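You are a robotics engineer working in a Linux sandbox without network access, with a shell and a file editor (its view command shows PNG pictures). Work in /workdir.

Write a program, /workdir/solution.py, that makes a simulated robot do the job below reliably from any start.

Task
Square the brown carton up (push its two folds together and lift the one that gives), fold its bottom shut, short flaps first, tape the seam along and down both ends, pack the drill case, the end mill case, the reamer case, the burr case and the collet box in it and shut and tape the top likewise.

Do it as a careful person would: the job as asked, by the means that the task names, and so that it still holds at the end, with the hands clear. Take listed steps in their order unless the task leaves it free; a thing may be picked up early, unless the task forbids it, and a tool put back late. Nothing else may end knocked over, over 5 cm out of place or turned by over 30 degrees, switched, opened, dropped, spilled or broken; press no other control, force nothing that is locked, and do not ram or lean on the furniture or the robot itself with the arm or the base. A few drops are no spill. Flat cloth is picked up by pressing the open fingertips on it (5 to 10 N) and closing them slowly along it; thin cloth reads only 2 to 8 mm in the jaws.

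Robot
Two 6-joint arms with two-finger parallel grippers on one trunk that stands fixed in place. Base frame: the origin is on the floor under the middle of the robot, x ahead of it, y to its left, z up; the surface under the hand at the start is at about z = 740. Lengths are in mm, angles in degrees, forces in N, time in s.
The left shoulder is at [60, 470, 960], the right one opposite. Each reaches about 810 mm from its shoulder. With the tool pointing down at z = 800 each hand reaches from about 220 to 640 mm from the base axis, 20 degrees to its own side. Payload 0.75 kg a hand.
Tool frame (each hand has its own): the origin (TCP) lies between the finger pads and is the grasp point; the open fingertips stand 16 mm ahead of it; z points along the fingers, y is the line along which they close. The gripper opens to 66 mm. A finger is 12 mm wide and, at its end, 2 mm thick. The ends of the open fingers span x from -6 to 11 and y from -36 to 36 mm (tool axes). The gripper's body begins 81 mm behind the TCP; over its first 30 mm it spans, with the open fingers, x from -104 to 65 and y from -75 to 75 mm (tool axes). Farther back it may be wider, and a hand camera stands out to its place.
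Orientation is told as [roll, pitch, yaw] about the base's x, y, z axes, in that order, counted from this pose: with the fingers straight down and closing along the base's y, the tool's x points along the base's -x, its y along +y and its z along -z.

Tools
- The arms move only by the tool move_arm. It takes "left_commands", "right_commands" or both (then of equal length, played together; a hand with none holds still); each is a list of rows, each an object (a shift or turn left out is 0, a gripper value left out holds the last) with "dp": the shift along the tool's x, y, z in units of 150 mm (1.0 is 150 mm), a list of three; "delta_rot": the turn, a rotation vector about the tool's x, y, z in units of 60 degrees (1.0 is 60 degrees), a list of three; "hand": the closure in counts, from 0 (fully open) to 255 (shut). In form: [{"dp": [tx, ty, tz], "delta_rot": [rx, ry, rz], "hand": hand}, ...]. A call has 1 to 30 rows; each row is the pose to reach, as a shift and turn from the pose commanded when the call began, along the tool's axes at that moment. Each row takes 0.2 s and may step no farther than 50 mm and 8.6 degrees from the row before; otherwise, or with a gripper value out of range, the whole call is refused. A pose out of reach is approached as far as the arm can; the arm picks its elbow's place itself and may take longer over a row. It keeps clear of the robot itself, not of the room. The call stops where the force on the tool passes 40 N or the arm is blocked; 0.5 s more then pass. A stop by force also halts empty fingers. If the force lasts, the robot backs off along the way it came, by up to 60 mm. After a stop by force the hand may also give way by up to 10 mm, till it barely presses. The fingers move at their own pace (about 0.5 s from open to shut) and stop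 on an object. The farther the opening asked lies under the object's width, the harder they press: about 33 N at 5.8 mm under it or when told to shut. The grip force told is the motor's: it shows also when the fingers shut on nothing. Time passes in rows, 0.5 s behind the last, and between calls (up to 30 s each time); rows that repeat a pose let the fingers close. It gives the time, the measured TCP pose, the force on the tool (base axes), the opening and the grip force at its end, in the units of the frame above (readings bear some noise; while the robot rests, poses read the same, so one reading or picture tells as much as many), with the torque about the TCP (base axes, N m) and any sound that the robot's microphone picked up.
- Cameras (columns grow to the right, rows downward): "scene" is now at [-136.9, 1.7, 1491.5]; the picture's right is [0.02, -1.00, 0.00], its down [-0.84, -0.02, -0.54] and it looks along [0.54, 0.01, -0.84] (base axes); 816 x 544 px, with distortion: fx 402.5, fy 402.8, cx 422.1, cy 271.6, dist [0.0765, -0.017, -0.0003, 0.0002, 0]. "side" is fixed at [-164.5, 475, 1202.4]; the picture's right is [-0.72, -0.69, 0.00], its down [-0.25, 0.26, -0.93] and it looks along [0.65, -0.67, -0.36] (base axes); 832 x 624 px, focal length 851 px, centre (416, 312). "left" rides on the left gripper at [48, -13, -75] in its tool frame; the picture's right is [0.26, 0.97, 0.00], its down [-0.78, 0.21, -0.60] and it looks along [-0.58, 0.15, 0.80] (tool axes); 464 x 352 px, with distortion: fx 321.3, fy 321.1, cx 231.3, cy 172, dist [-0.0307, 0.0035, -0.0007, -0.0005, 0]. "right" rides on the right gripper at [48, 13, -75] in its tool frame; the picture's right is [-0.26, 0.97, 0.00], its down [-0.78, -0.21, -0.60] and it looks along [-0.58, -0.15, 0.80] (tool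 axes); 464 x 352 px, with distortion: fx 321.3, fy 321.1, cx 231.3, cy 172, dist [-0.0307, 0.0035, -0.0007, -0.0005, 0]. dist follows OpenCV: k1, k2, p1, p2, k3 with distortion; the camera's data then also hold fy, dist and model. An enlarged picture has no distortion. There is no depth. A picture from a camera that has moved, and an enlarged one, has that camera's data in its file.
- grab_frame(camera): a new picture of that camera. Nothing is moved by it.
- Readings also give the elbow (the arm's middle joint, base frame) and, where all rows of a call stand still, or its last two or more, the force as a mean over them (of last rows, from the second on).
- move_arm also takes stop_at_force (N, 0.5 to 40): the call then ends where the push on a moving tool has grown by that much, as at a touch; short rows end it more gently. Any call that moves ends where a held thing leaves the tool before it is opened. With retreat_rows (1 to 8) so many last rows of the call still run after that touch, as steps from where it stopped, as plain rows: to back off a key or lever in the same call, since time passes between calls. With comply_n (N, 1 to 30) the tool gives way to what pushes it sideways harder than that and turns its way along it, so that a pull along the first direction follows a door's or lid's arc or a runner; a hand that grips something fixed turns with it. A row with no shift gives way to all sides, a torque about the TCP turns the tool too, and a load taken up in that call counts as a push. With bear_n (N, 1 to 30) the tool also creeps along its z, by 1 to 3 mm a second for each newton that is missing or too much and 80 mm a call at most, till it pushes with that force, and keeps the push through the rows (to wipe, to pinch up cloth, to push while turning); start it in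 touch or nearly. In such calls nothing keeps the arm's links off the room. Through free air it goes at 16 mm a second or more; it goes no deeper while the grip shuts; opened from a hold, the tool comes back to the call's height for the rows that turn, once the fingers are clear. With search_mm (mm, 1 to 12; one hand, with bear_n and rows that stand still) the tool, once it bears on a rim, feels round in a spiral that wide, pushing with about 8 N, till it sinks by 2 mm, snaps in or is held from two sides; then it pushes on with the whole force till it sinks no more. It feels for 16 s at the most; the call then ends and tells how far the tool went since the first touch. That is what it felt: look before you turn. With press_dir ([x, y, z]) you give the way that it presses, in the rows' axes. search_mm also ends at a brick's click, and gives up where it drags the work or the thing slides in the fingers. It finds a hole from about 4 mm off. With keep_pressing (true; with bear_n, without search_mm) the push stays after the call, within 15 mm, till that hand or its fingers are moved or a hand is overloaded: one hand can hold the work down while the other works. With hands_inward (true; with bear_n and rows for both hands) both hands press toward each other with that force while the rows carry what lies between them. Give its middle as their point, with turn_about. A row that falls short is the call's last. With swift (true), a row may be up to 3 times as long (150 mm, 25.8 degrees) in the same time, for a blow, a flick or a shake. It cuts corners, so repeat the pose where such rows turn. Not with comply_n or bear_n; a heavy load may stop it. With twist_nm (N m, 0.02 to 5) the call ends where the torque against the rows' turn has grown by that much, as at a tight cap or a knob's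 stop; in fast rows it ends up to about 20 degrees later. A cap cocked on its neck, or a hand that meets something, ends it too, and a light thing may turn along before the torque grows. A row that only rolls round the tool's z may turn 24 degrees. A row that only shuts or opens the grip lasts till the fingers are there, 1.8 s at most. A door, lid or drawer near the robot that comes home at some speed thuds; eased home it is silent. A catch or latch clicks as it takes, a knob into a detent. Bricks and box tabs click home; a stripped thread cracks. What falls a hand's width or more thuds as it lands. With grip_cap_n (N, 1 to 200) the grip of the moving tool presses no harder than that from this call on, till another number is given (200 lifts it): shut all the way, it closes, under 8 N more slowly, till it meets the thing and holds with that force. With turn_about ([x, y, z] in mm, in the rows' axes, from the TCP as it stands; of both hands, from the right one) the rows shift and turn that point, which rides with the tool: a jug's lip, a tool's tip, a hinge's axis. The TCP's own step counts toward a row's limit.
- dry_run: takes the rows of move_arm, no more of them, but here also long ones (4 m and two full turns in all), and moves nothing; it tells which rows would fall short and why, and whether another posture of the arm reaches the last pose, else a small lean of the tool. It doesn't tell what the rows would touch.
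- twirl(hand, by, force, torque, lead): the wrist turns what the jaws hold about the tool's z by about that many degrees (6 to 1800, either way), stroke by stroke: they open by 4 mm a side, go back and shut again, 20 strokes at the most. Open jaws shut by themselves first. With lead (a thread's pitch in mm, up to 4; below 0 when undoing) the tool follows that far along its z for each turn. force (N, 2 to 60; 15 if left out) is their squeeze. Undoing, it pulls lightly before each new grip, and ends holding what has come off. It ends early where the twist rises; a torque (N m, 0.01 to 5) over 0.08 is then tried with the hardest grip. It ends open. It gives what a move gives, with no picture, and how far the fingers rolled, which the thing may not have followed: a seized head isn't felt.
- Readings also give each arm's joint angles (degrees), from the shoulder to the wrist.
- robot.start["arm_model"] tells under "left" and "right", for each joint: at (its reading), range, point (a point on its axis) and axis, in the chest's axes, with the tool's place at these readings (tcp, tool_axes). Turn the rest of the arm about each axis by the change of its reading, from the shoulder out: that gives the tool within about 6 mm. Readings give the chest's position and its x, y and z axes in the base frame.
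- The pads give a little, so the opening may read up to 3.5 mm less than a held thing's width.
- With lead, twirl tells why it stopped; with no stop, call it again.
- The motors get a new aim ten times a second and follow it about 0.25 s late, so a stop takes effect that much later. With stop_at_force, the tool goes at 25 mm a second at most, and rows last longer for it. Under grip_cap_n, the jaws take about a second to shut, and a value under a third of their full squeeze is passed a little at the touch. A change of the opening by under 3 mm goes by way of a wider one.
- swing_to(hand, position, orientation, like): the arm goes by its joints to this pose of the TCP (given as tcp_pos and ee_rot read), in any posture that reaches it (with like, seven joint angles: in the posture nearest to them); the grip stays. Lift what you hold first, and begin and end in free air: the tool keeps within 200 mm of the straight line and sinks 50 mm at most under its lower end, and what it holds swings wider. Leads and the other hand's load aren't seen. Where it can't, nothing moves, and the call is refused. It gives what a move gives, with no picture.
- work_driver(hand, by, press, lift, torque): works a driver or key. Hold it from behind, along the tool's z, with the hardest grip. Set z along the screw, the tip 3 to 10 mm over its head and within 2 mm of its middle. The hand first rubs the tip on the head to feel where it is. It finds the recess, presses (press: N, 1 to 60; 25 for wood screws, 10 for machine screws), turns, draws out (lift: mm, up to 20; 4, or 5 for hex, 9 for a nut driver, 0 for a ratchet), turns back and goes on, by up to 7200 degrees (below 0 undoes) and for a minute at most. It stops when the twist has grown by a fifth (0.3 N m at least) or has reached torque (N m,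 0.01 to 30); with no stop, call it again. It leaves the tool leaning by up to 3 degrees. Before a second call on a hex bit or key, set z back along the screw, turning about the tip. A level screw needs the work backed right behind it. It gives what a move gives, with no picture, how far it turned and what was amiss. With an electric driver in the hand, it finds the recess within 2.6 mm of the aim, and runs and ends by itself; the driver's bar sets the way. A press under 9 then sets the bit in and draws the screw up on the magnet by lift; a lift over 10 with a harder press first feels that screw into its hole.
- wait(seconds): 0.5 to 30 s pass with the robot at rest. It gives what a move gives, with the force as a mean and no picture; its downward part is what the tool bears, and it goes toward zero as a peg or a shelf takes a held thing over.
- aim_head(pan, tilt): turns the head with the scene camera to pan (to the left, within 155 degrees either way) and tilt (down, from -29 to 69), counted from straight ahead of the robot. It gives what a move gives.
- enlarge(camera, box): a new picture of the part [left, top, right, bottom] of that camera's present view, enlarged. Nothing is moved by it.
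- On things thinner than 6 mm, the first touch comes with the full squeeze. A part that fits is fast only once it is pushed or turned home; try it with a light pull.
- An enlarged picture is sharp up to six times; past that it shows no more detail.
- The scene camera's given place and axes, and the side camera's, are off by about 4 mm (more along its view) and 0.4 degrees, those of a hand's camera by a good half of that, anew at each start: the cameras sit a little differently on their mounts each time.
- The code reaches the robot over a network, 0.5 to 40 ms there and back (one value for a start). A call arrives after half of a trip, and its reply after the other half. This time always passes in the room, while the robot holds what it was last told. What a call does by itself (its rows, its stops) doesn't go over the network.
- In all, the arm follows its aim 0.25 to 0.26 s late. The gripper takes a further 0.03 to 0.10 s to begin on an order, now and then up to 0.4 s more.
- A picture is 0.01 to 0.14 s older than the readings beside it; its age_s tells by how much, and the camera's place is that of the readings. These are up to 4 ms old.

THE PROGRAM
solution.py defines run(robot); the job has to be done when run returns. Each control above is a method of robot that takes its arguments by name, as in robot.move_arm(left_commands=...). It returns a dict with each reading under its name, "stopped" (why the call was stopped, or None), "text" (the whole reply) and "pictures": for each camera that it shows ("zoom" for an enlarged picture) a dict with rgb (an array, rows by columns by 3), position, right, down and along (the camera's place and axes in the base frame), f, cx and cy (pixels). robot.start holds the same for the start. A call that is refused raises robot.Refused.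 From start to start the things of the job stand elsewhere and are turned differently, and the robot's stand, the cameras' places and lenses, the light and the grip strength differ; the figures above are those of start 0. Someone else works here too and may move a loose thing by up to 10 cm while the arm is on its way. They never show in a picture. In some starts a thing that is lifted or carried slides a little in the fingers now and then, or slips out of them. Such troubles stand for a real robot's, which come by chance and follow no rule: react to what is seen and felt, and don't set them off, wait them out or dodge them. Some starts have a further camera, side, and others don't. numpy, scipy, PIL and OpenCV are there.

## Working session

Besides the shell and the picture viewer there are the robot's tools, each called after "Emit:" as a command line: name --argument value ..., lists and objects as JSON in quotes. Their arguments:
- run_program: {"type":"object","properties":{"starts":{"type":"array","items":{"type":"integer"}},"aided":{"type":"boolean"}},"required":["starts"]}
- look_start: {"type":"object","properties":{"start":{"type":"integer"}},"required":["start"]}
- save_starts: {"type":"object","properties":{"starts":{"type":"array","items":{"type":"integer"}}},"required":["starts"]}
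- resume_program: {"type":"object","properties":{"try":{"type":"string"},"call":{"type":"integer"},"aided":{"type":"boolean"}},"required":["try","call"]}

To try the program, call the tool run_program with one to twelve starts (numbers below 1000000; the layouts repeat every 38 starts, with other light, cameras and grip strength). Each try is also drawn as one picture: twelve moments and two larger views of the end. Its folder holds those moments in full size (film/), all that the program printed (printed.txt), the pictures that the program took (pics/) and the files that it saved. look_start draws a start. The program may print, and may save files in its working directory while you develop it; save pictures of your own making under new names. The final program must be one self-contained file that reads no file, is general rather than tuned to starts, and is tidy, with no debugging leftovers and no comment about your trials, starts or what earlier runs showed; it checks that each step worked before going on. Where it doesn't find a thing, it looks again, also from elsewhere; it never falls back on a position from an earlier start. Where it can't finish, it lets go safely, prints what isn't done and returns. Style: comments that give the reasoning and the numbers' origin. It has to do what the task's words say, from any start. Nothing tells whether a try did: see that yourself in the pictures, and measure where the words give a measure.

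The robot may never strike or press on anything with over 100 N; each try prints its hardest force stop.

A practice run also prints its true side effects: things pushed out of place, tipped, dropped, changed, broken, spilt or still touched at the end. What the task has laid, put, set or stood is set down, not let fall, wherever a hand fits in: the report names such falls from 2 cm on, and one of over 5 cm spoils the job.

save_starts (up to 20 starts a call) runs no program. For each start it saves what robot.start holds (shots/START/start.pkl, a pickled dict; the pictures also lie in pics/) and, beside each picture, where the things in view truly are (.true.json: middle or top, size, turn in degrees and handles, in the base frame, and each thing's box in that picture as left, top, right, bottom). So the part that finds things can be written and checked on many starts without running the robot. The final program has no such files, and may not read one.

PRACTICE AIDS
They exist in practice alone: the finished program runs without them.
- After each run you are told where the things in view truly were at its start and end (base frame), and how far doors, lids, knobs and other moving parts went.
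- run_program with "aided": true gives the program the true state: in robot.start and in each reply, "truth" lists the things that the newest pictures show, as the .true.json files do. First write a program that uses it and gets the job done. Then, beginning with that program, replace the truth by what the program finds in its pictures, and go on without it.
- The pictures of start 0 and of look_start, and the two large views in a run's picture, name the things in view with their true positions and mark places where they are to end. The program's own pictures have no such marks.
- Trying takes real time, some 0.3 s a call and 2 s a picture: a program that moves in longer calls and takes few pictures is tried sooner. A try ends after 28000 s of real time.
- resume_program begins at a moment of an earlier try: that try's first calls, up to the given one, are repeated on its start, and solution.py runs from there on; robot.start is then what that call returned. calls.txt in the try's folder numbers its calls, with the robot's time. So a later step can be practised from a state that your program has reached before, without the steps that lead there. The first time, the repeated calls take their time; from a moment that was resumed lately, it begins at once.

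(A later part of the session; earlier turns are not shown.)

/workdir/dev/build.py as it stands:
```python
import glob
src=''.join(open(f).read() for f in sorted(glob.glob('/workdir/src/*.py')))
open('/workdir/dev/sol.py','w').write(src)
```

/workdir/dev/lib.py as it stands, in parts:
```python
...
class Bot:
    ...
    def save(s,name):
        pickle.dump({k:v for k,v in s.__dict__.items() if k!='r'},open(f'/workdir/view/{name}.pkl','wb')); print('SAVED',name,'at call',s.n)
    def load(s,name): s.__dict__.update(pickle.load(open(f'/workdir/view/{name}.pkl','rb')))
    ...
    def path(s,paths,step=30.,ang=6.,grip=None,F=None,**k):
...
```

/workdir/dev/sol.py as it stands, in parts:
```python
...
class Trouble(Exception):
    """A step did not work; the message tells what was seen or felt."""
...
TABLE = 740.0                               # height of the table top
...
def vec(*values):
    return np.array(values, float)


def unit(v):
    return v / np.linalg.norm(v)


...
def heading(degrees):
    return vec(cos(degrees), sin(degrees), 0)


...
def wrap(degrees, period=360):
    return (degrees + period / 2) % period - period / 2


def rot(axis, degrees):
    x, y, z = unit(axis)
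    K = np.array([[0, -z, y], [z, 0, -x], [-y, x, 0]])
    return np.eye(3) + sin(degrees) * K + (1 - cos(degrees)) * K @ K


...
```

```bash
cd /workdir; cat dev/lib.py; cat dev/vis.py; cat dev/sheet.py dev/fake.py
```

```text
from kin import *
import time,pickle,os
np.set_printoptions(precision=1,suppress=True,linewidth=200)
H=('left','right'); L_,R_=H
KP=A([78,265,227,45,80,20]); FR=A([.12,.45,.38,.17,.1,.1])
def sag(h,q):
    s=lambda x:np.sin(np.radians(x)); J=jac(h,q)
    return A([0,.15+1.05*s(q[1]+11.3)+.45*s(q[1]+q[2])-J[2,4],-.35+.8*s(q[1]+q[2]),-3.5*J[2,3],-1*J[2,4],0])
class Bot:
    def __init__(s,robot):
        s.r=robot; s.last=robot.start; s.n=0; s.truth={}; s.now={}; s.pics={}; s.mem={}
        s.take(robot.start)
        s.nom={h:s.pose(h) for h in H}; s.cmd=dict(s.nom); s.qd={h:s.q(h) for h in H}
        s.bias={h:np.zeros(6) for h in H}; s.fs={h:np.zeros(6) for h in H}; s.F={h:np.zeros(6) for h in H}
        s.cmd={h:s.tocmd(h,*s.nom[h],s.F[h]) for h in H}
    def save(s,name):
        pickle.dump({k:v for k,v in s.__dict__.items() if k!='r'},open(f'/workdir/view/{name}.pkl','wb')); print('SAVED',name,'at call',s.n)
    def load(s,name): s.__dict__.update(pickle.load(open(f'/workdir/view/{name}.pkl','rb')))
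    def take(s,r):
        if 'left_tcp_pos' in r: s.last=r
        if r.get('truth') and r.get('pictures'):
            t=r['truth']; t=t['things'] if isinstance(t,dict) else t
            s.now={x['name']:x for x in t}; s.truth.update(s.now)
        s.pics.update(r.get('pictures',{}))
        return r
    def call(s,name,**k):
        s.n+=1; r=s.take(getattr(s.r,name)(**k))
        if name in('move_arm','swing_to','wait'):
            odd=[l for l in r['text'].split('\n') if not l.startswith(('clock','left_','right_','chest','head pan','left joints','right joints'))]
            if odd: print(f'[{s.n}] NOTE',' | '.join(odd)[:300],'stopped=',r['stopped'] and r['stopped'][:20])
        return r
    def pose(s,h): return A(s.last[h+'_tcp_pos'],float),rpy2R(s.last[h+'_ee_rot'])
    def q(s,h): return np.delete(A(s.last[h+'_joint angles']),2)
    def err(s,h): return s.pose(h)[0]-s.nom[h][0]
    def show(s,tag='',hs=H):
        l=s.last
        for h in hs:
            print(f"[{s.n}]{tag} {h[0]} p{np.round(s.pose(h)[0]).astype(int)} e{s.err(h)} F{np.round(A(l[h+'_ft_force'])).astype(int)} w{l[h+'_gripper_width']} g{l[h+'_gripper_force']:.0f} q{np.round(s.q(h)).astype(int)}", l.get('sound',''))
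    def tocmd(s,h,p,R,F):
        q=ikn(h,p,R,s.qd[h])
        if ik(h,p,R)[1]<0 or (q<LIM[:,0]).any() or (q>LIM[:,1]).any() or np.abs(q-s.qd[h]).max()>40: raise ValueError(f'reach {h} {p} {q} slack {ik(h,p,R)[1]:.0f}')
        s.fs[h]=np.clip(s.fs[h]+(q-s.qd[h])/0.15,-1,1); s.qd[h]=q
        wt,com=s.mem.get('load'+h,(0,0*Z)); F=F+np.r_[wt*Z,np.cross(R@com/1000,wt*Z)]
        return fk(h,q-sag(h,q)+FR*s.fs[h]+s.bias[h]+np.degrees(jac(h,q).T@F/KP))[:2]
    def path(s,paths,step=30.,ang=6.,grip=None,F=None,**k):
        hs=list(paths); n=len(paths[hs[0]]); rows={h:[] for h in hs}; cur={h:s.nom[h] for h in hs}; cf={h:s.F[h] for h in hs}
        for i in range(n):
            m=1; nf={}
            for h in hs:
                w=paths[h][i]; p,R=w[:2]; nf[h]=cf[h] if len(w)<3 else np.r_[w[2],np.zeros(6)][:6]
                if F and h in F: nf[h]=np.r_[F[h],np.zeros(6)][:6]
                m=max(m,np.linalg.norm(p-cur[h][0])/step,np.degrees(Rot.from_matrix(cur[h][1].T@R).magnitude())/ang,np.linalg.norm((nf[h]-cf[h])[:3])/1.5)
            m=int(np.ceil(m-1e-6))
            for h in hs:
                p,R=paths[h][i][:2]; rv=Rot.from_matrix(cur[h][1].T@R).as_rotvec()
                rows[h]+=[s.tocmd(h,cur[h][0]+(p-cur[h][0])*j/m,cur[h][1]@Rot.from_rotvec(rv*j/m).as_matrix(),cf[h]+(nf[h]-cf[h])*j/m) for j in range(1,m+1)]
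                cur[h]=(A(p,float),R); cf[h]=nf[h]
        s.nom.update(cur); s.F.update(cf)
        N=len(rows[hs[0]]); i=0
        while i<N:
            j=min(N,i+30); kw={}
            for h in hs:
                for jj in range(i,j):
                    if Rot.from_matrix(s.cmd[h][1].T@rows[h][jj][1]).magnitude()>2.9: j=jj;break
            for h in hs:
                p0,Rr=s.cmd[h]; out=[]
                for p,R in rows[h][i:j]:
                    d={'dp':(Rr.T@(p-p0)/150).tolist(),'delta_rot':(Rot.from_matrix(Rr.T@R).as_rotvec(degrees=True)/60).tolist()}
                    if grip and h in grip: d['hand']=int(round(255*(1-min(grip[h],66)/66)))
                    out.append(d)
                kw[h+'_commands']=out
            r=s.call('move_arm',**kw,**k)
            for h in hs: s.cmd[h]=rows[h][j-1]
            if 'out of reach' in r['text']: r['stopped']='out of reach'
            if r['stopped']:
                print('STOP',r['stopped'])
                for h in H:
                    s.nom[h]=s.pose(h); s.qd[h]=s.q(h); s.F[h]=np.zeros(6); s.bias[h]=np.zeros(6); s.fs[h]=np.zeros(6); s.cmd[h]=s.tocmd(h,*s.nom[h],s.F[h])
                return r
            i=j
        return r
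    def trace(s,h,poses,q):
        """joint margin (deg) along poses from q; <0 = infeasible"""
        cur=fk(h,q)[:2]; worst=99
        for w in poses:
            p,R=w[:2]; rv=Rot.from_matrix(cur[1].T@R).as_rotvec(); m=int(max(np.linalg.norm(p-cur[0])/25,np.degrees(np.linalg.norm(rv))/5))+1
            for j in range(1,m+1):
                pp=cur[0]+(p-cur[0])*j/m; RR=cur[1]@Rot.from_rotvec(rv*j/m).as_matrix(); q2=ikn(h,pp,RR,q)
                worst=min(worst,ik(h,pp,RR)[1],(q2-LIM[:,0]).min(),(LIM[:,1]-q2).min(),30-np.abs(q2-q).max()); q=q2
            cur=(p,R)
        return worst
    def enter(s,h,poses,w=None):
        """go to poses[0] in the wrist posture in which the rest can follow"""
        p,R=poses[0][:2]; direct=s.trace(h,poses,s.qd[h])
        qs=ik(h,p,R)[0]; sc_=[s.trace(h,poses,q) for q in qs]; q=qs[int(np.argmax(sc_))]
        if direct<min(10,max(sc_)-3):
            print('   swing',h,'direct %.0f'%direct,np.round(sc_),np.round(s.qd[h]),np.round(q))
            if max(sc_)<0: raise ValueError('no posture')
            s.swing(h,q)
        return s.go(h,p,R,w=w,F=0*Z)
    def swing(s,h,q):
        p,R=fk(h,q)[:2]; s.qd[h]=q; s.nom[h]=(p,R); s.F[h]=np.zeros(6); s.bias[h]=np.zeros(6)
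        r=s.call('swing_to',hand=h,position=p.tolist(),orientation=R2rpy(R).tolist(),like=np.insert(q,2,0).tolist())
        s.cmd[h]=(p,R)
        if r['stopped']: print('STOP',r['stopped'])
    def glide(s,h,*qs,dq=7.,**k):
        q=s.qd[h]; ws=[]
        for g in qs:
            n=int(np.abs(g-q).max()/dq)+1; ws+=[fk(h,q+(g-q)*j/n)[:2]+(0*Z,) for j in range(1,n+1)]; q=g
        return s.path({h:ws},step=35,ang=7.5,**k)
    def learn(s,*hs):
        for h in hs: s.bias[h]=s.bias[h]+ikn(h,*s.nom[h],s.q(h))-ikn(h,*s.pose(h),s.q(h))
    def go(s,h,p=None,R=None,w=None,fix=0,F=None,**k):
        p=s.nom[h][0] if p is None else A(p,float); R=s.nom[h][1] if R is None else R
        r=s.path({h:[(p,R)]},grip=None if w is None else {h:w},F=None if F is None else {h:F},**k)
        for _ in range(fix):
            s.learn(h); r=s.path({h:[(p,R)]})
        return r
    def go2(s,l,r,wl=None,wr=None,fix=0,**k):
        g={h:w for h,w in zip(H,(wl,wr)) if w is not None}
        P={'left':[l],'right':[r]}
        o=s.path(P,grip=g,**k)
        for _ in range(fix):
            s.learn(*H); o=s.path(P)
        return o
    def by(s,h,d,**k): return s.go(h,s.nom[h][0]+A(d,float),**k)
    def grip(s,h,w,**k): return s.path({h:[s.nom[h]]*2},grip={h:w},**k)
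    def grab(s,c): return s.call('grab_frame',camera=c)['pictures'][c]
    def zoom(s,c,P,size):
        pic=s.pics[c]; uv=proj(pic,P)[0]; hh,ww=pic['rgb'].shape[:2]
        w=min(ww,size/((A(P)-pic['position'])@pic['along'])*pic['f']); hgt=w*hh/ww
        l=np.clip(uv[0]-w/2,0,ww-w); t=np.clip(uv[1]-hgt/2,0,hh-hgt)
        return s.call('enlarge',camera=c,box=[int(l),int(t),int(l+w),int(t+hgt)])['pictures']['zoom']
    def angles(s):
        o={k.replace('brown carton ',''):v['now'] for k,v in s.now.items() if 'now' in v}
        c=s.now.get('brown carton',{}); g=s.now.get('blue tape gun')
        print('   T',c.get('centre'),c.get('yaw'),c.get('tilt'),' '.join(''.join(w[0] for w in k.split())+'=%g'%v for k,v in sorted(o.items())), ('G',g['centre'],g['yaw'],g['tilt']) if g and g['centre'][2]>770 else '')
def tilt(d,deg,flip=False):
    """tool leaning so that the tips point along horizontal d; big camera mount on top"""
    z=unit(d)*np.sin(np.radians(deg))-Z*np.cos(np.radians(deg))
    x=-(unit(d)*np.cos(np.radians(deg))+Z*np.sin(np.radians(deg)))
    return frame(z,x=-x if flip else x)
def tip(P,R,off=(0,0,16)): return (A(P,float)-R@A(off,float),R)
def cs(d): return np.cos(np.radians(d))
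def sn(d): return np.sin(np.radians(d))
def dev(fn):
    def run(robot):
        import contextlib,traceback
        with open('/workdir/view/log.txt','w') as f, contextlib.redirect_stdout(f):
            try: fn(Bot(robot))
            except Exception: traceback.print_exc(file=f)
    return run
def az(d): return A([cs(d),sn(d),0.])
def sc(d,t,s=1): return tilt(d,t)@rot(Z,90*s)
def boxpose(b):
    """true frame: centre of the four walls, columns b (long), a (bottom->top), n ; wall angle"""
    T={k.replace('brown carton','').strip():v for k,v in b.now.items() if k.startswith('brown')}
    th=[T[k]['now'] for k in ('left wall','right wall') if k in T]+[180-T[k]['now'] for k in ('back wall',) if k in T]
    th=th[0] if th else 90; d=A([cs(th),0,sn(th)]); e=A([-sn(th),0,cs(th)])
    W={'front':-75*d-2*Z,'back':75*d+2*Z,'left':-100*X+2*e,'right':100*X-2*e}; P=[];Q=[]
    for k,v in T.items():
        w=k.split()
        if k=='': P.append(W['front']);Q.append(v['centre'])
        elif w[-1]=='wall': P.append(W[w[0]]);Q.append(v['centre'])
        elif w[-1]=='flap': P.append(W[w[0]]+Y*(48 if w[0] in('front','back') else 45)*(1 if w[1]=='top' else -1));Q.append(v['pivot'])
    P=A(P,float);Q=A(Q,float); R=Rot.align_vectors(Q-Q.mean(0),P-P.mean(0))[0].as_matrix()
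    return Q.mean(0)-R@P.mean(0),R,th
def stages(*fns,frm=None):
    def run(robot):
        import contextlib,traceback
        with open('/workdir/view/log.txt','w') as f, contextlib.redirect_stdout(f):
            try:
                if frm: b=Bot.__new__(Bot); b.r=robot; b.load(frm)
                else: b=Bot(robot)
                for fn in fns: print('==',fn.__name__); fn(b); b.save(fn.__name__)
            except Exception: traceback.print_exc(file=f)
    return run
def azof(v): return np.degrees(np.arctan2(v[1],v[0]))
def _blk(x,y,z): return [[a,b,c] for a in x for b in y for c in z]
BODY={'rail':A(_blk((-30,30),(-75,0,75),(-75,-100)),float),'cam':A(_blk((40,65),(-25,25),(-70,-90)),float),'mount':A(_blk((-40,-110),(-22,22),(-100,-150)),float),'wrist':A(_blk((-28,28),(-28,28),(-150,-225)),float)}
def plate(p,R):
    o={}
    for k,P in BODY.items():
        W=p+P@R.T; d=np.maximum(0,np.column_stack([W[:,0]-180,W[:,2]-833])); o[k]=round(np.where(d.any(1),np.linalg.norm(d,axis=1),np.maximum(W[:,0]-180,W[:,2]-833)).min())
    return o
def _grid(x,y,z,d=12): return A([[a,b,c] for a in np.linspace(*x,int(abs(x[1]-x[0])/d)+2) for b in np.linspace(*y,int(abs(y[1]-y[0])/d)+2) for c in np.linspace(*z,int(abs(z[1]-z[0])/d)+2)])
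def handpts(h,w=0):
    cy=-13 if h==L_ else 13
    P=[_grid((-30,30),(-75,75),(-75,-100)),_grid((40,65),(cy-13,cy+13),(-70,-90)),_grid((-40,-110),(-22,22),(-100,-150)),_grid((-28,28),(-28,28),(-100,-225))]
    P+=[A([[sx*(6+d*.32),sy*(w/2+2+d*.38),16-d] for sx in(-1,0,1) for sy in(-1,1)]) for d in range(0,80,10)]
    return np.vstack(P)
def apart(l,r):
    from scipy.spatial import cKDTree
    return round(cKDTree(l[0]+handpts(L_)@l[1].T).query(r[0]+handpts(R_,60)@r[1].T)[0].min())
from kin import *
import cv2
from scipy.ndimage import map_coordinates
from scipy.optimize import minimize
HUES={'blue':(-.42,-.45),'orange':(.45,.62),'green':(-.5,.37),'red':(1.0,.1),'yellow':(.2,1.2),'card':(.21,.28)}
def tints(pic):
    """log colour ratios (R/G, G/B) and brightness, relative to the table top"""
    im=cv2.GaussianBlur(pic['rgb'].astype(np.float32),(0,0),.7)+4; lg=np.log(im)
    c=np.dstack([lg[...,0]-lg[...,1],lg[...,1]-lg[...,2]]); v=im.max(2)
    s=c[::3,::3].reshape(-1,2); vv=v[::3,::3].ravel(); m=A([.02,.1])
    for r in (.2,.1,.06):
        k=(np.linalg.norm(s-m,axis=1)<r)&(vv>.6*np.percentile(vv,95))
        if k.sum()>50: m=np.median(s[k],0)
    return c-m,v/(np.median(vv[k]) if k.sum()>50 else 170)
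def evidence(tv,*names):
    c,v=tv; sat=np.linalg.norm(c,axis=2); best=np.zeros(v.shape,np.float32)
    for n in names:
        h=A(HUES[n]); s=np.linalg.norm(h); off=np.degrees(np.arccos(np.clip(c@h/s/(sat+1e-6),-1,1)))
        best=np.maximum(best,np.clip(sat/s*2.5-.75,0,1)*np.clip((28-off)/10,0,1))
    return (2*best-1)*np.clip((v-.2)/.1,0,1)
def hull(uv): return cv2.convexHull(uv.astype(np.float32))[:,0].astype(float)
def inside(C,poly):
    """sum of the evidence within a polygon, from its running sum along the rows"""
    q=np.roll(poly,-1,0); n=np.maximum(1,np.abs(q-poly).max(1)/1.5).astype(int).clip(1,400); i=np.repeat(np.arange(len(n)),n)
    k=((np.arange(n.sum())-np.repeat(np.cumsum(n)-n,n)+.5)/n[i])[:,None]; P=poly[i]*(1-k)+q[i]*k
    ok=(P[:,1]>-.5)&(P[:,1]<C.shape[0]-.5)
    return (map_coordinates(C,[P[:,1],P[:,0]-.5],order=1,mode='nearest')*((q-poly)[i,1]/n[i])*ok).sum()
def area(poly): return cv2.contourArea(poly.astype(np.float32))
def block(c,size): return A(c)+A([[x,y,z] for x in(-.5,.5) for y in(-.5,.5) for z in(-.5,.5)])*size
def drum(c,r,h,n=24): return A(c)+A([[r*np.cos(a),r*np.sin(a),z] for a in np.arange(n)*2*np.pi/n for z in(-h/2,h/2)])
def fit(score,x0,step,n=2):
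    for k in range(n):
        r=minimize(lambda x:-score(x),x0,method='Nelder-Mead',options=dict(initial_simplex=np.vstack([x0,x0+np.diag(step)/(1+2*k)]),xatol=.1,fatol=1e9,maxfev=120*len(x0))); x0=r.x
    return x0,-r.fun
def place(P,x,z): return P@rot(Z,x[2]).T+A([x[0],x[1],z])
GUN=[(block((-91,-17.5,0),(122,20,34)),('blue',)),(drum((41.5,7,0),55,50),('orange','blue')),(drum((41.5,7,25),37,1),('blue',))]
def findgun(pic):
    tv=tints(pic); E=[evidence(tv,*n) for _,n in GUN]; C=[np.cumsum(e,1) for e in E]
    polys=lambda x:[hull(proj(pic,place(P,x,769))) for P,_ in GUN]
    score=lambda x:sum(inside(c,p) for c,p in zip(C,polys(x)))
    n,lab,st,cen=cv2.connectedComponentsWithStats((E[0]>0).astype(np.uint8)); cand=[]
    for i in range(1,n):
        if st[i,4]>30:
            P=onz(pic,cen[i],794)[0]
            cand+=[A([*(P-rot(Z,y)@A([41.5,7,0]))[:2],y]) for y in range(-180,180,10)]
    x,s=fit(score,max(cand,key=score),A([5,5,4.]))
    return x,s/sum(map(area,polys(x))),polys(x)
import sys,glob,os
from PIL import Image,ImageDraw
# usage: sheet.py run [cols] [width] [glob]
run=sys.argv[1]
if run=='last': run=sorted(glob.glob('/workdir/runs/*'),key=lambda s:int(os.path.basename(s).split('_')[0]))[-1]
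elif not os.path.isdir(run): run=glob.glob(f'/workdir/runs/{run}*')[0]
cols=int(sys.argv[2]) if len(sys.argv)>2 else 3; w=int(sys.argv[3]) if len(sys.argv)>3 else 520
pats=sys.argv[4:] or ['*']
fs=sorted({f for p in pats for f in glob.glob(run+'/pics/'+p+'.png') if not os.path.basename(f).startswith('000')},key=lambda f:int(os.path.basename(f).split('_')[0]))
h=w*3//4; W=Image.new('RGB',(cols*w,max(1,-(-len(fs)//cols))*h))
for k,f in enumerate(fs):
    im=Image.open(f).convert('RGB'); sc=min(w/im.width,h/im.height); im=im.resize((int(im.width*sc),int(im.height*sc)),Image.LANCZOS)
    ImageDraw.Draw(im).text((3,3),os.path.basename(f)[:-4],fill=(255,255,0)); W.paste(im,((k%cols)*w,(k//cols)*h))
W.save('/workdir/view/s.png'); print(run,len(fs))
"""kinematic stand-in for the robot: checks reach of a dev script offline"""
import sys,pickle; sys.path.insert(0,'/workdir/dev')
import job
from lib import *
def check(frm,*fns):
    b=Bot.__new__(Bot); b.load(frm)
    def call(name,**k):
        b.n+=1
        for h in H:
            p,R=b.nom[h]; b.last=dict(b.last); b.last[h+'_tcp_pos']=p; b.last[h+'_ee_rot']=R2rpy(R); b.last[h+'_joint angles']=np.insert(b.qd[h],2,0)
        return {'stopped':None,'pictures':{'zoom':None,'left':None,'right':None,'scene':None},'text':''}
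    b.call=call; b.angles=lambda:None
    for f in fns:
        if isinstance(f,tuple): job.boxpose=lambda b,f=f:f
        else: print('==',f.__name__); f(b)
    return b
def up(z=863,th=79,sg=-1): return (job.HOME+(z-740)*Z,np.column_stack([-az(job.PSI),sg*Z,np.cross(-az(job.PSI),sg*Z)]),th)
```

```bash
cd /workdir; ls runs | tail -8; ls runs/044*15* ; ls tools; cat shots/34/pics/000_scene.true.json | head -c 3500; nproc; free -g
```

```text
040_start34
041_start34
042_start34
043_start34
044_start15
044_start16
044_start25
044_start5
calls.txt
film
film.png
pics
printed.txt
solution.py
survey.pkl
{"time_s": 0.0, "things": [{"name": "brown carton", "centre": [416.0, -64.0, 742.0], "size": [200.0, 96.0, 4.0], "yaw": -77.0, "tilt": 0, "foot_top_z": [740.0, 743.0]}, {"name": "drill case", "centre": [472.0, 144.0, 751.0], "size": [110.0, 45.0, 22.0], "yaw": -87.0, "tilt": 0, "foot_top_z": [740.0, 762.0], "box": [406, 312, 449, 334]}, {"name": "brown carton inside", "top": [375.0, -74.0, 818.0], "size": [188.0, 138.0], "yaw": -77.0}, {"name": "end mill case", "centre": [502.0, 323.0, 752.0], "size": [105.0, 40.0, 24.0], "yaw": -127.0, "tilt": 0, "foot_top_z": [740.0, 764.0], "box": [353, 289, 385, 321]}, {"name": "reamer case", "centre": [638.0, 231.0, 753.0], "size": [120.0, 26.0, 26.0], "yaw": 14.0, "tilt": 0, "foot_top_z": [740.0, 766.0], "box": [407, 261, 416, 293]}, {"name": "burr case", "centre": [320.0, 191.0, 750.0], "size": [85.0, 36.0, 20.0], "yaw": -66.0, "tilt": 0, "foot_top_z": [740.0, 760.0], "box": [377, 356, 414, 379]}, {"name": "collet box", "centre": [614.0, 320.0, 764.0], "size": [45.0, 45.0, 48.0], "yaw": -37.0, "tilt": 0, "foot_top_z": [740.0, 788.0], "box": [371, 262, 392, 287]}, {"name": "brown carton left bottom flap", "centre": [330.0, -58.0, 748.0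], "handles": [[307.0, -88.0, 749.0]], "moves": "turns", "axis": [0.23, -0.97, 0.03], "pivot": [368.0, -50.0, 748.0], "now": 0.0, "shut_open": [90.0, 0.0], "box": [467, 369, 534, 402]}, {"name": "brown carton front bottom flap", "centre": [332.0, -84.0, 742.0], "handles": [[296.0, -59.0, 742.0]], "moves": "turns", "axis": [-0.23, 0.97, 0.0], "pivot": [369.0, -75.0, 742.0], "now": 0.0, "shut_open": [90.0, 0.0], "box": [467, 373, 556, 405]}, {"name": "brown carton back bottom flap", "centre": [366.0, -230.0, 751.0], "handles": [[344.0, -268.0, 751.0]], "moves": "turns", "axis": [0.23, -0.97, 0.0], "pivot": [403.0, -221.0, 751.0], "now": 0.0, "shut_open": [90.0, 0.0], "box": [530, 371, 627, 404]}, {"name": "brown carton left wall", "centre": [411.0, -40.0, 748.0], "moves": "turns", "axis": [-0.97, -0.23, 0.0], "pivot": [428.0, -113.0, 749.0], "now": 2.0, "shut_open": [90.0, 0.0], "box": [462, 339, 527, 372]}, {"name": "brown carton back wall", "centre": [450.0, -210.0, 751.0], "moves": "turns", "axis": [-0.97, -0.23, 0.0], "pivot": [473.0, -308.0, 749.0], "now": 178.0, "shut_open": [90.0, 0.0], "box": [519, 337, 614, 373]}, {"name": "brown carton left top flap", "centre": [491.0, -21.0, 748.0], "handles": [[520.0, -14.0, 748.0]], "moves": "turns", "axis": [-0.23, 0.97, -0.03], "pivot": [454.0, -30.0, 748.0], "now": 0.0, "shut_open": [90.0, 0.0], "box": [461, 317, 519, 341]}, {"name": "brown carton front top flap", "centre": [500.0, -45.0, 742.0], "handles": [[529.0, -38.0, 742.0]], "moves": "turns", "axis": [0.23, -0.97, 0.0], "pivot": [463.0, -53.0, 742.0], "now": 0.0, "shut_open": [90.0, 0.0], "box": [460, 317, 521, 339]}, {"name": "brown carton back top flap", "centre": [534.0, -191.0, 751.0], "handles": [[563.0, -184.0, 751.0]], "moves": "turns", "axis": [-0.23, 0.97, 0.0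], "pivot": [497.0, -199.0, 751.0], "now": 0.0, "shut_open": [90.0, 0.0], "box": [515, 315, 597, 339]}]}2
               total        used        free      shared  buff/cache   available
Mem:               3           0           3           0           0           3
Swap:              0           0           0
```

```bash
cd /workdir; python3 -c "
import pickle,numpy as np
from PIL import Image
o=pickle.load(open('runs/044_start15/survey.pkl','rb'))
for t,p,tr,h in o: print(t,p['rgb'].shape,{k:(np.round(v,2) if k!='rgb' else 0) for k,v in p.items() if k in('position','f','cx','cy','dist','fy','model')}, list(p.keys()))
W=Image.new('RGB',(1632,1088))
for k,i in enumerate((0,1,2,3)): W.paste(Image.fromarray(o[i][1]['rgb']).resize((816,544)),((k%2)*816,(k//2)*544))
W.save('view/s.png')
"
```

```text
Traceback (most recent call last):
  File "<string>", line 5, in <module>
    for t,p,tr,h in o: print(t,p['rgb'].shape,{k:(np.round(v,2) if k!='rgb' else 0) for k,v in p.items() if k in('position','f','cx','cy','dist','fy','model')}, list(p.keys()))
                                                  ~~~~~~~~^^^^^
numpy._core._exceptions._UFuncNoLoopError: ufunc 'multiply' did not contain a loop with signature matching types (dtype('<U6'), dtype('float64')) -> None
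```

View /workdir/view/s.png

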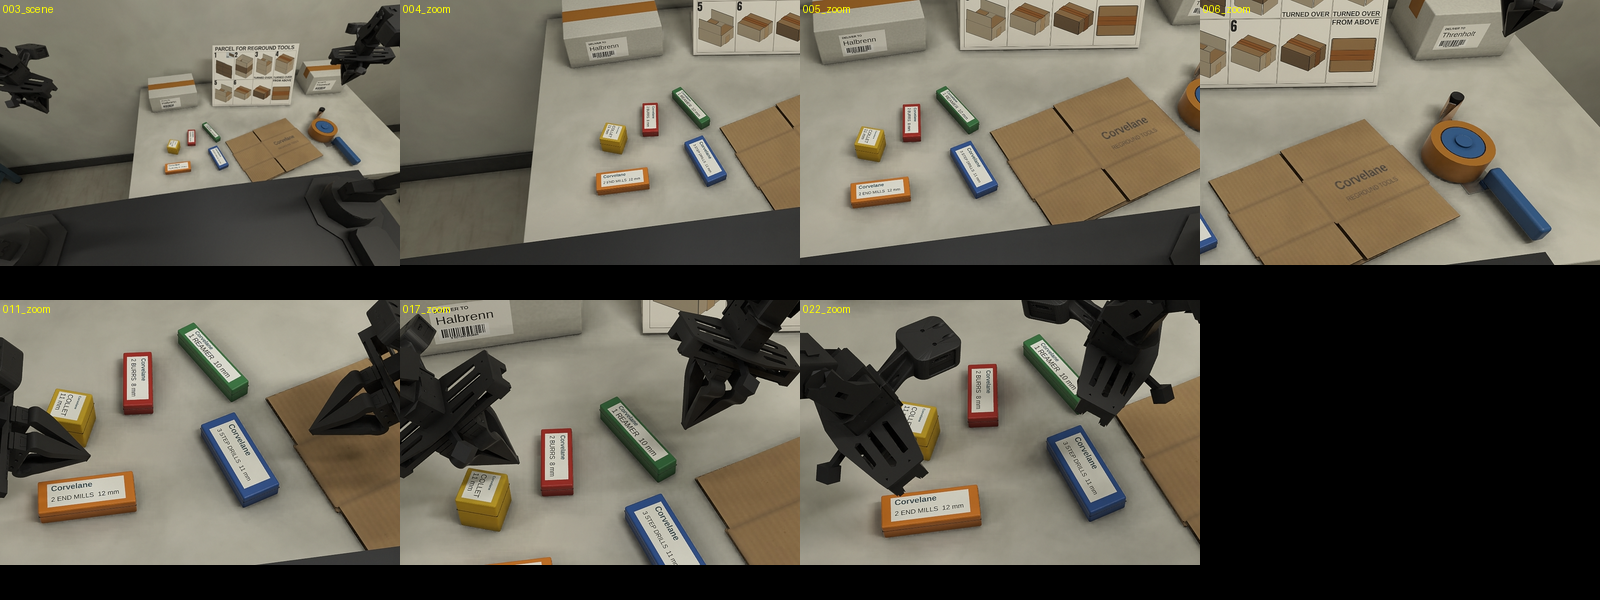

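```bash
cd /workdir; python3 -c "
import pickle,numpy as np
from PIL import Image
W=Image.new('RGB',(1632,1088))
for k,(s,i) in enumerate(((5,0),(5,2),(16,0),(16,2))):
  o=pickle.load(open('runs/044_start%d/survey.pkl'%s,'rb')); p=o[i][1]
  print(p['rgb'].shape,{k:v for k,v in p.items() if k!='rgb'})
  W.paste(Image.fromarray(p['rgb']).resize((816,544)),((k%2)*816,(k//2)*544))
W.save('view/s.png')
"; sed -n 1,64p dev/kin.py | grep -A8 "def proj"
```

```text
(544, 816, 3) {'position': array([-130. ,  -10.8, 1501.1]), 'right': array([-0.1392, -0.9903,  0.    ]), 'down': array([-0.7587,  0.1067, -0.6426]), 'along': array([ 0.6363, -0.0895, -0.7662]), 'f': 304.4, 'cx': 422.1, 'cy': 271.6, 'fy': 304.6, 'dist': array([ 0.0765, -0.017 , -0.0003,  0.0002,  0.    ]), 'model': 'radial', 'age_s': 0.053}
(542, 816, 3) {'position': array([-130. ,  -10.8, 1501.1]), 'right': array([-0.1393, -0.9903,  0.    ]), 'down': array([-0.7587,  0.1067, -0.6426]), 'along': array([ 0.6364, -0.0895, -0.7662]), 'f': 966.5, 'cx': 299.7, 'cy': 225.9, 'age_s': 0.037}
(544, 816, 3) {'position': array([-130. ,  -10.8, 1501.2]), 'right': array([-0.1388, -0.9903,  0.    ]), 'down': array([-0.7589,  0.1063, -0.6424]), 'along': array([ 0.6362, -0.0891, -0.7664]), 'f': 385.6, 'cx': 422.1, 'cy': 271.6, 'fy': 385.8, 'dist': array([ 0.0765, -0.017 , -0.0003,  0.0002,  0.    ]), 'model': 'radial', 'age_s': 0.076}
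(542, 816, 3) {'position': array([-130. ,  -10.7, 1501.2]), 'right': array([-0.1387, -0.9903,  0.    ]), 'down': array([-0.7589,  0.1063, -0.6424]), 'along': array([ 0.6362, -0.0891, -0.7663]), 'f': 961.6, 'cx': 300.2, 'cy': 227.0, 'age_s': 0.08}
def proj(pic,P):
    P=A(P,float).reshape(-1,3)-A(pic['position'])
    zz=P@A(pic['along']); x=P@A(pic['right'])/zz; y=P@A(pic['down'])/zz
    k1,k2,p1,p2,k3=pic.get('dist',np.zeros(5)); r2=x*x+y*y; g=1+k1*r2+k2*r2*r2+k3*r2**3
    xd=x*g+2*p1*x*y+p2*(r2+2*x*x); yd=y*g+p1*(r2+2*y*y)+2*p2*x*y
    return np.column_stack([pic['f']*xd+pic['cx'],pic.get('fy',pic['f'])*yd+pic['cy']])
def loadpic(path):
    import json
    from PIL import Image
```

View /workdir/view/s.png

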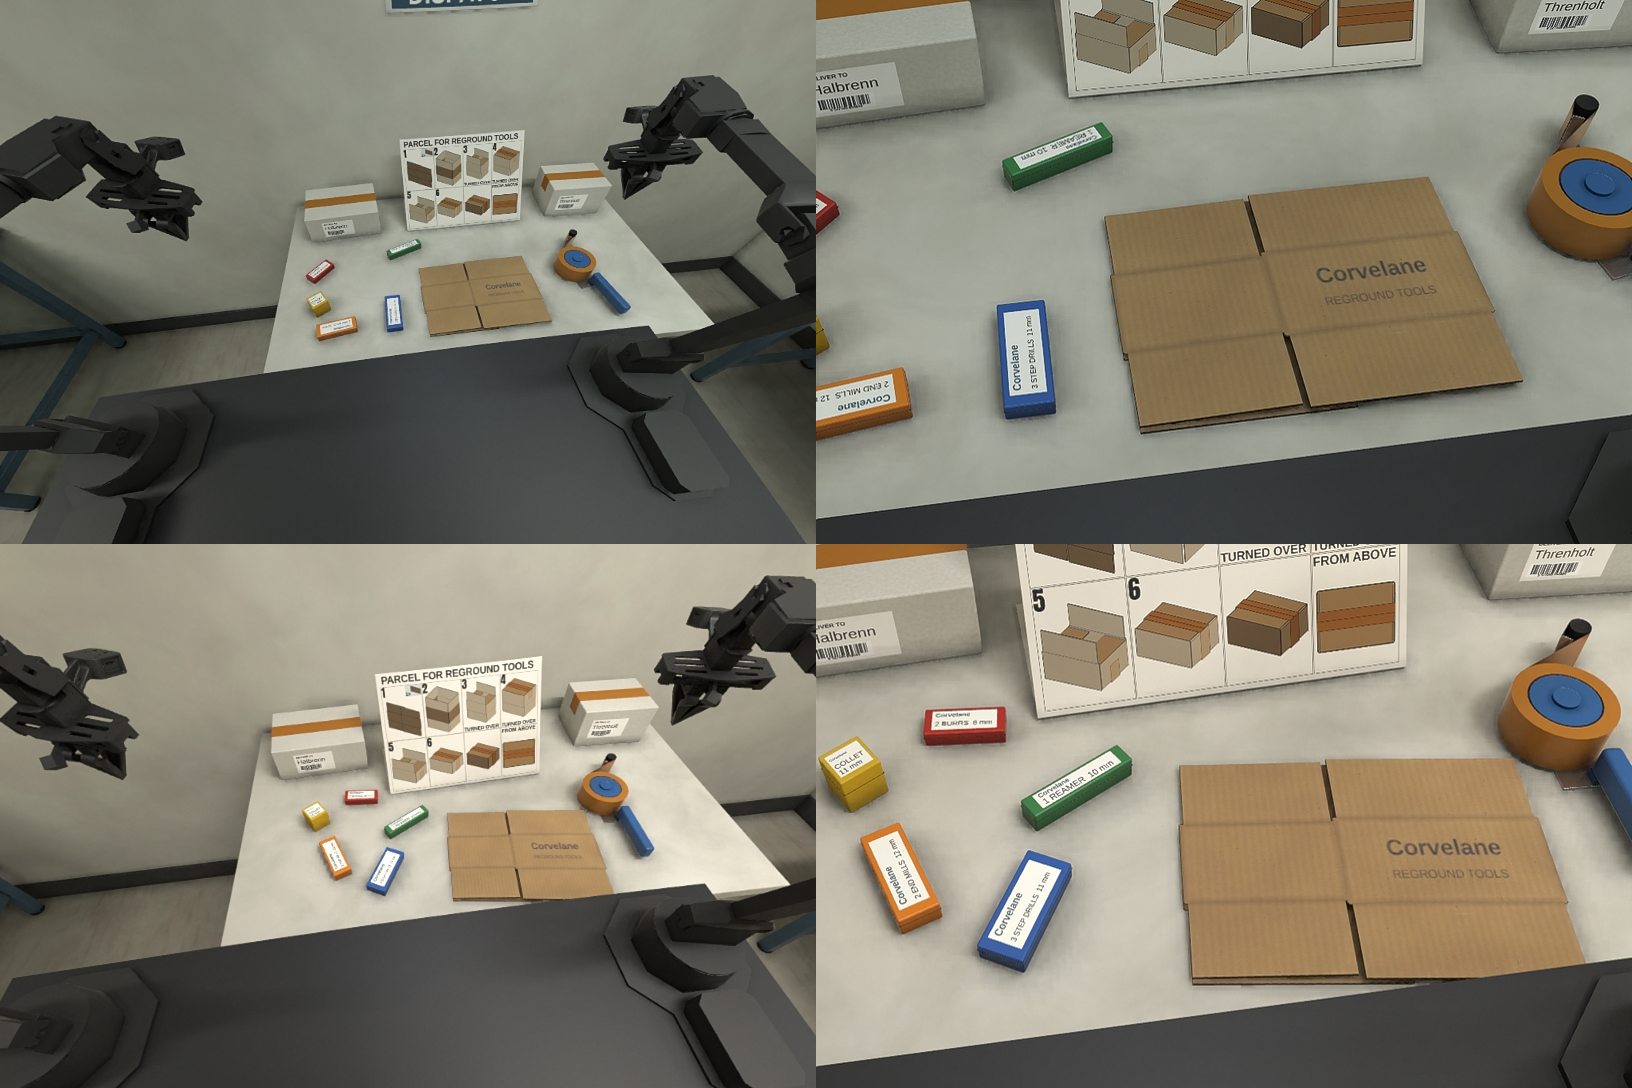

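```bash
cd /workdir; cat > src/c_vision.py <<'EOF'


# ---------------------------------------------------------------------------------------------
# Seeing

# Colours as the logarithms of red over green and of green over blue, less the table top's.
TINTS = {'blue': (-0.42, -0.45), 'orange': (0.45, 0.62), 'green': (-0.5, 0.37),
         'red': (1.0, 0.1), 'yellow': (0.2, 1.2), 'card': (0.21, 0.28)}


def ramp(values, low, high):
    return np.clip((values - low) / (high - low), 0, 1)


def block(middle, size):
    corners = np.array([[x, y, z] for x in (-1, 1) for y in (-1, 1) for z in (-1, 1)])
    return vec(*middle) + corners * vec(*size) / 2


def drum(middle, radius, height):
    return np.array([vec(*middle) + radius * heading(angle) + z * Z
                     for angle in range(0, 360, 15) for z in (-height / 2, height / 2)])


def placed(points, place, z=TABLE):
    """Points of a thing that stands at place = (x, y, yaw)."""
    return points @ rot(Z, place[2]).T + vec(place[0], place[1], z)


def maximise(score, guess, steps):
    """Nelder and Mead's search, begun anew once since it may stall on a ridge."""
    for scale in (1, 0.4):
        simplex = np.vstack([guess, guess + scale * np.diag(steps)])
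        guess = minimize(lambda x: -score(x), guess, method='Nelder-Mead',
                         options={'initial_simplex': simplex, 'xatol': 0.15, 'fatol': np.inf,
                                  'maxfev': 90 * len(guess)}).x
    return guess


class View:
    """An enlarged picture, which has no distortion, with its camera and its colours."""

    def __init__(self, picture, white=None, mounting=np.zeros(6)):
        frame = np.column_stack([picture[name] for name in ('right', 'down', 'along')])
        self.position = picture['position'] + frame @ mounting[:3]
        self.frame = frame @ Rotation.from_rotvec(mounting[3:], degrees=True).as_matrix()
        self.f, self.centre = picture['f'], vec(picture['cx'], picture['cy'])
        image = cv2.GaussianBlur(picture['rgb'].astype(np.float32), (0, 0), 0.7) + 4
        tint, level = -np.diff(np.log(image), axis=2), image.max(2)
        self.white = self.table_colour(tint, level) if white is None else white
        self.tint, self.level = tint - self.white[:2].astype(np.float32), level / self.white[2]
        self.shape = level.shape

    @staticmethod
    def table_colour(tint, level):
        """The commonest of the bright and nearly grey colours."""
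        tint, level, white = tint[::3, ::3], level[::3, ::3], vec(0.02, 0.1)
        for radius in (0.2, 0.1, 0.06):
            near = ((np.linalg.norm(tint - white, axis=2) < radius)
                    & (level > 0.6 * np.percentile(level, 95)))
            if near.sum() < 50:
                raise Trouble('the table is not in view')
            white = np.median(tint[near], axis=0)
        return np.r_[white, np.median(level[near])]

    def pixels(self, points):
        local = (np.atleast_2d(points) - self.position) @ self.frame
        return self.centre + self.f * local[:, :2] / np.maximum(local[:, 2:], 10)

    def point(self, pixel, z):
        """Where the ray through a pixel meets the height z."""
        ray = self.frame @ np.r_[(pixel - self.centre) / self.f, 1]
        return self.position + ray * (z - self.position[2]) / ray[2]

    def scale(self, point):
        """Pixels for each mm at a point."""
        return self.f / ((point - self.position) @ self.frame[:, 2])

    def coloured(self, *names):
        """From 0 to 1: of the right hue within 23 degrees, and at least half as strong."""
        strength, best = np.linalg.norm(self.tint, axis=2) + 1e-6, 0
        for name in names:
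            tint = np.float32(TINTS[name])
            off = np.degrees(np.arccos(np.clip(self.tint @ unit(tint) / strength, -1, 1)))
            best = np.maximum(best, ramp(strength / np.linalg.norm(tint), 0.3, 0.7) * ramp(off, 28, 18))
        return best * ramp(self.level, 0.08, 0.16)

    def dark(self):
        """From 0 to 1: the robot's own grey, which is under half as bright as the table."""
        return ramp(self.level, 0.55, 0.4) * ramp(np.linalg.norm(self.tint, axis=2), 0.3, 0.2)

    def evidence(self, *names):
        """1 for the colours, -1 for others, and 0 where the robot may hide something."""
        match = self.coloured(*names)
        return (match - (1 - match) * (1 - self.dark())).astype(np.float32)

    def outline(self, *solids):
        """A mask of the convex solids, each given by its corners."""
        mask = np.zeros(self.shape, np.uint8)
        for corners in solids:
            hull = cv2.convexHull(np.int32(np.clip(self.pixels(corners), -4000, 4000) * 16))
            cv2.fillConvexPoly(mask, hull, 1, shift=4)
        return mask

    def total(self, evidence, *solids):
        """The evidence within the solids' outline, and the outline's area."""
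        mask = self.outline(*solids)
        area = cv2.countNonZero(mask)
        return cv2.mean(evidence, mask)[0] * area, max(area, 1)

    def blobs(self, mask, z, least):
        """The middles of a mask's patches of over `least` mm2, taken to lie at the height z."""
        _, _, stats, middles = cv2.connectedComponentsWithStats(np.uint8(mask))
        points = [self.point(middle, z) for middle in middles[1:]]
        return [point for point, area in zip(points, stats[1:, 4])
                if area > least * self.scale(point) ** 2 and 150 < point[0] < 800]


# The cases in the order of packing: colour, and length, width and height. A white label covers
# each lid but for a rim of about 7 mm at the ends and 5 mm at the sides.
CASES = {'drill case': ('blue', vec(110, 45, 22)), 'end mill case': ('orange', vec(105, 40, 24)),
         'reamer case': ('green', vec(120, 26, 26)), 'burr case': ('red', vec(85, 36, 20)),
         'collet box': ('yellow', vec(45, 45, 48))}


def find_case(view, name, near=None):
    """The place of a case on the table, or None. The label tells it from the tape roll, the
    gun's handle and the drawings on the leaflet, which have the same colours."""
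    colour, size = CASES[name]
    body = block(size * Z / 2, size)
    label = block(size * Z, (size[0] - 16, size[1] - 12, 0))
    evidence = view.evidence(colour)
    if colour == 'orange':                  # card has the same hue, at under half the strength
        evidence = np.minimum(evidence, 2 * ramp(np.linalg.norm(view.tint, axis=2), 0.45, 0.6)
                              - 1 + view.dark())

    def score(place):
        return (view.total(evidence, placed(body, place))[0]
                - 1.5 * view.total(evidence, placed(label, place))[0])

    def quality(place):
        whole, area = view.total(evidence, placed(body, place))
        inner, inner_area = view.total(evidence, placed(label, place))
        wide, wide_area = view.total(evidence, placed(block(size * Z / 2, size + 10), place))
        if area < 0.5 * size[0] * size[1] * view.scale(vec(*place[:2], TABLE)) ** 2:
            return -1
        return min((whole - inner) / max(area - inner_area, 1), -inner / inner_area + 0.1,
                   (whole - wide) / max(wide_area - area, 1) + 0.3)

    patches = cv2.morphologyEx(np.uint8(evidence > 0), cv2.MORPH_CLOSE, np.ones((5, 5)))
    middles = view.blobs(patches, TABLE + 0.7 * size[2], 300) + ([] if near is None else [near])
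    guesses = [max((vec(*middle[:2], yaw) for yaw in range(0, 180, 10)), key=score)
               for middle in middles]
    places = [maximise(score, guess, vec(6, 6, 6)) for guess in sorted(guesses, key=quality)[-3:]]
    best = max(places, key=quality, default=None)
    return best if best is not None and quality(best) > 0.35 else None


# The tape gun lies on its side. Its frame has its origin 29 mm over the table, x from the handle
# to the roller and z up. Handle, tape roll and hub, with their colours:
GUN_HEIGHT = TABLE + 29
GUN_PARTS = [(block((-91, -17.5, 0), (122, 20, 34)), ('blue',)),
             (drum((41.5, 7, 0), 55, 50), ('orange', 'blue')),
             (drum((41.5, 7, 25), 37, 1), ('blue',))]


def find_gun(view):
    evidence = [view.evidence(*colours) for _, colours in GUN_PARTS]

    def totals(place):
        return np.array([view.total(part, placed(solid, place, GUN_HEIGHT))
                         for part, (solid, _) in zip(evidence, GUN_PARTS)])

    guesses = [vec(*(hub - rot(Z, yaw) @ vec(41.5, 7, 0))[:2], yaw)
               for hub in view.blobs(evidence[2] > 0, GUN_HEIGHT + 25, 1200)
               for yaw in range(-180, 180, 10)]
    if not guesses:
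        return None
    place = maximise(lambda x: totals(x)[:, 0].sum(),
                     max(guesses, key=lambda x: totals(x)[:, 0].sum()), vec(5, 5, 4))
    found, areas = totals(place).T
    return place if (found / areas).min() > 0.4 else None


# The carton's walls, between their creases, and its flaps.
LONG, SHORT, DEPTH = 200.0, 150.0, 96.0
LONG_FLAP, SHORT_FLAP = 75.0, 68.0


def find_flat(view):
    """The middle of the flat carton, and the heading from its left fold to its right one when
    its print is upright. The slots between the flaps lie 25 mm to the left of the middle."""
    evidence = view.evidence('card')
    sheet = block((0, 0, 6), (LONG + SHORT, DEPTH + 2 * LONG_FLAP - 4, 12))
    slots = [block((-25, side * 85, 10), (14, 50, 0)) for side in (-1, 1)]

    def score(place):
        return view.total(evidence, placed(sheet, place))[0]

    def slot_depth(place):
        return np.percentile(view.level[view.outline(*(placed(s, place) for s in slots)) > 0], 10)

    guesses = [vec(*middle[:2], yaw) for middle in view.blobs(evidence > 0, TABLE + 8, 25000)
               for yaw in range(0, 180, 10)]
    if not guesses:
        return None
    place = maximise(score, max(guesses, key=score), vec(10, 10, 5))
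    found, area = view.total(evidence, placed(sheet, place))
    if found < 0.6 * area:
        return None
    place = min(place, place + vec(0, 0, 180), key=slot_depth)
    return vec(*place[:2], wrap(place[2]))
EOF
python3 dev/build.py; cat > dev/tv.py <<'EOF'
import sys; sys.path.insert(0,'/workdir/dev')
from sol import *
import pickle,glob,json,time
np.set_printoptions(precision=1,suppress=True,linewidth=200)
def things(t): return {x['name']:x for x in (t['things'] if isinstance(t,dict) else t)} if t else {}
def undist(pic):
    K=np.array([[pic['f'],0,pic['cx']],[0,pic.get('fy',pic['f']),pic['cy']],[0,0,1]]); K2=np.array([[pic['f']*2,0,pic['cx']*2-400],[0,pic['f']*2,pic['cy']*2-300],[0,0,1]])
    mx,my=cv2.initUndistortRectifyMap(K,np.array(pic['dist']),None,K2,(900,600),cv2.CV_32FC1)
    o=dict(pic); o['rgb']=cv2.remap(pic['rgb'],mx,my,cv2.INTER_CUBIC); o['f']=K2[0,0]; o['cx']=K2[0,2]; o['cy']=K2[1,2]; return o
def alltruth(s):
    T={}
    for f in glob.glob(f'/workdir/shots/{s%38}/pics/*.true.json'): T.update(things(json.load(open(f))))
    return T
def flattruth(T):
    c=T['brown carton']; return vec(*(vec(*c['centre'])+75*heading(c['yaw']))[:2],c['yaw'])
if __name__=='__main__':
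  for s in (5,15,16):
    o=pickle.load(open('runs/044_start%d/survey.pkl'%s,'rb')); T=alltruth(s); w=View(o[2][1]).white
    for tag,pic,_,_ in o[1:4]:
        v=View(pic,w); t0=time.time(); out=[]
        for n in CASES:
            p=find_case(v,n)
            if p is not None: out.append((n[:4],np.r_[p[:2]-T[n]['centre'][:2],wrap(p[2]-T[n]['yaw'],90)]))
        p=find_flat(v); out.append(('flat',None if p is None else p-flattruth(T)))
        p=find_gun(v); g=T.get('blue tape gun'); out.append(('gun',None if p is None or g is None else p-vec(*g['centre'][:2],g['yaw'])))
        print(s,tag,'%.1fs'%(time.time()-t0),' '.join(f'{a}{b}' for a,b in out))
EOF
python3 dev/tv.py
```

```text
5 left 2.8s dril[ 8.  -0.3 -0.3] end [ 7.4 -0.2 -0.4] ream[ 8.7 -1.1  1.9] burr[ 8.4 -0.5  1. ] coll[ 8.2  0.9 -3. ] flat[ 5.4 -2.3  1.2] gunNone
5 mid 2.5s dril[ 7.1 -0.3 -0.1] end [ 7.2  2.4 -1.8] ream[ 7.8 -1.1  0.7] flat[ 4.6 -1.8  0.8] gunNone
5 gun 1.9s dril[   4.1 -661.6   24.1] flat[ 4.3 -0.9  0.9] gunNone
15 left 2.7s dril[-0.5  0.1  0.3] end [-1.2 -1.1 -1. ] burr[-1.7 -0.6 -0.1] coll[-0.6 -0.2  7.7] flat[-70.2  32.   91.3] gunNone
15 mid 2.3s dril[0.  0.1 0. ] end [-1.6 -0.4 -0.2] ream[-0.5  1.  -0.7] burr[-1.2 -0.   0.1] coll[-0.8 -0.1  7.1] flat[-2.9 -0.3  1.4] gunNone
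15 gun 2.6s dril[ -30.2 -579.7    4. ] flat[-3.2 -0.1  0.9] gun[-6.6  3.8 -0.5]
16 left 2.3s dril[5.7 2.5 0.4] end [5.8 4.  0. ] burr[4.6 2.8 1.2] coll[ 4.5  3.3 -9. ] flatNone gunNoneTraceback (most recent call last):
  File "/workdir/dev/tv.py", line 24, in <module>
    p=find_flat(v); out.append(('flat',None if p is None else p-flattruth(T)))
                                                                ~~~~~~~~~^^^
  File "/workdir/dev/tv.py", line 15, in flattruth
    c=T['brown carton']; return vec(*(vec(*c['centre'])+75*heading(c['yaw']))[:2],c['yaw'])
      ~^^^^^^^^^^^^^^^^
KeyError: 'brown carton'
```

```bash
cd /workdir; cat > dev/t1.py <<'EOF'
from tv import *
from PIL import Image
ims=[]
for s,i,cols in ((5,3,('blue',)),(15,1,('green',)),(16,2,('yellow',)),(5,3,('orange','blue'))):
    o=pickle.load(open('runs/044_start%d/survey.pkl'%s,'rb')); w=View(o[2][1]).white; v=View(o[i][1],w); print(w)
    e=v.evidence(*cols); im=(o[i][1]['rgb']*.5+np.dstack([np.clip(-e,0,1)*60,np.clip(e,0,1)*127,0*e])).astype(np.uint8); ims.append(cv2.resize(im,(816,544)))
Image.fromarray(np.vstack([np.hstack(ims[:2]),np.hstack(ims[2:])])).save('view/s.png')
EOF
python3 dev/t1.py
```

```text
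[ -0.    0.1 162.6]
[  0.    0.1 167.7]
[  0.    0.1 198.5]
[ -0.    0.1 162.6]
```

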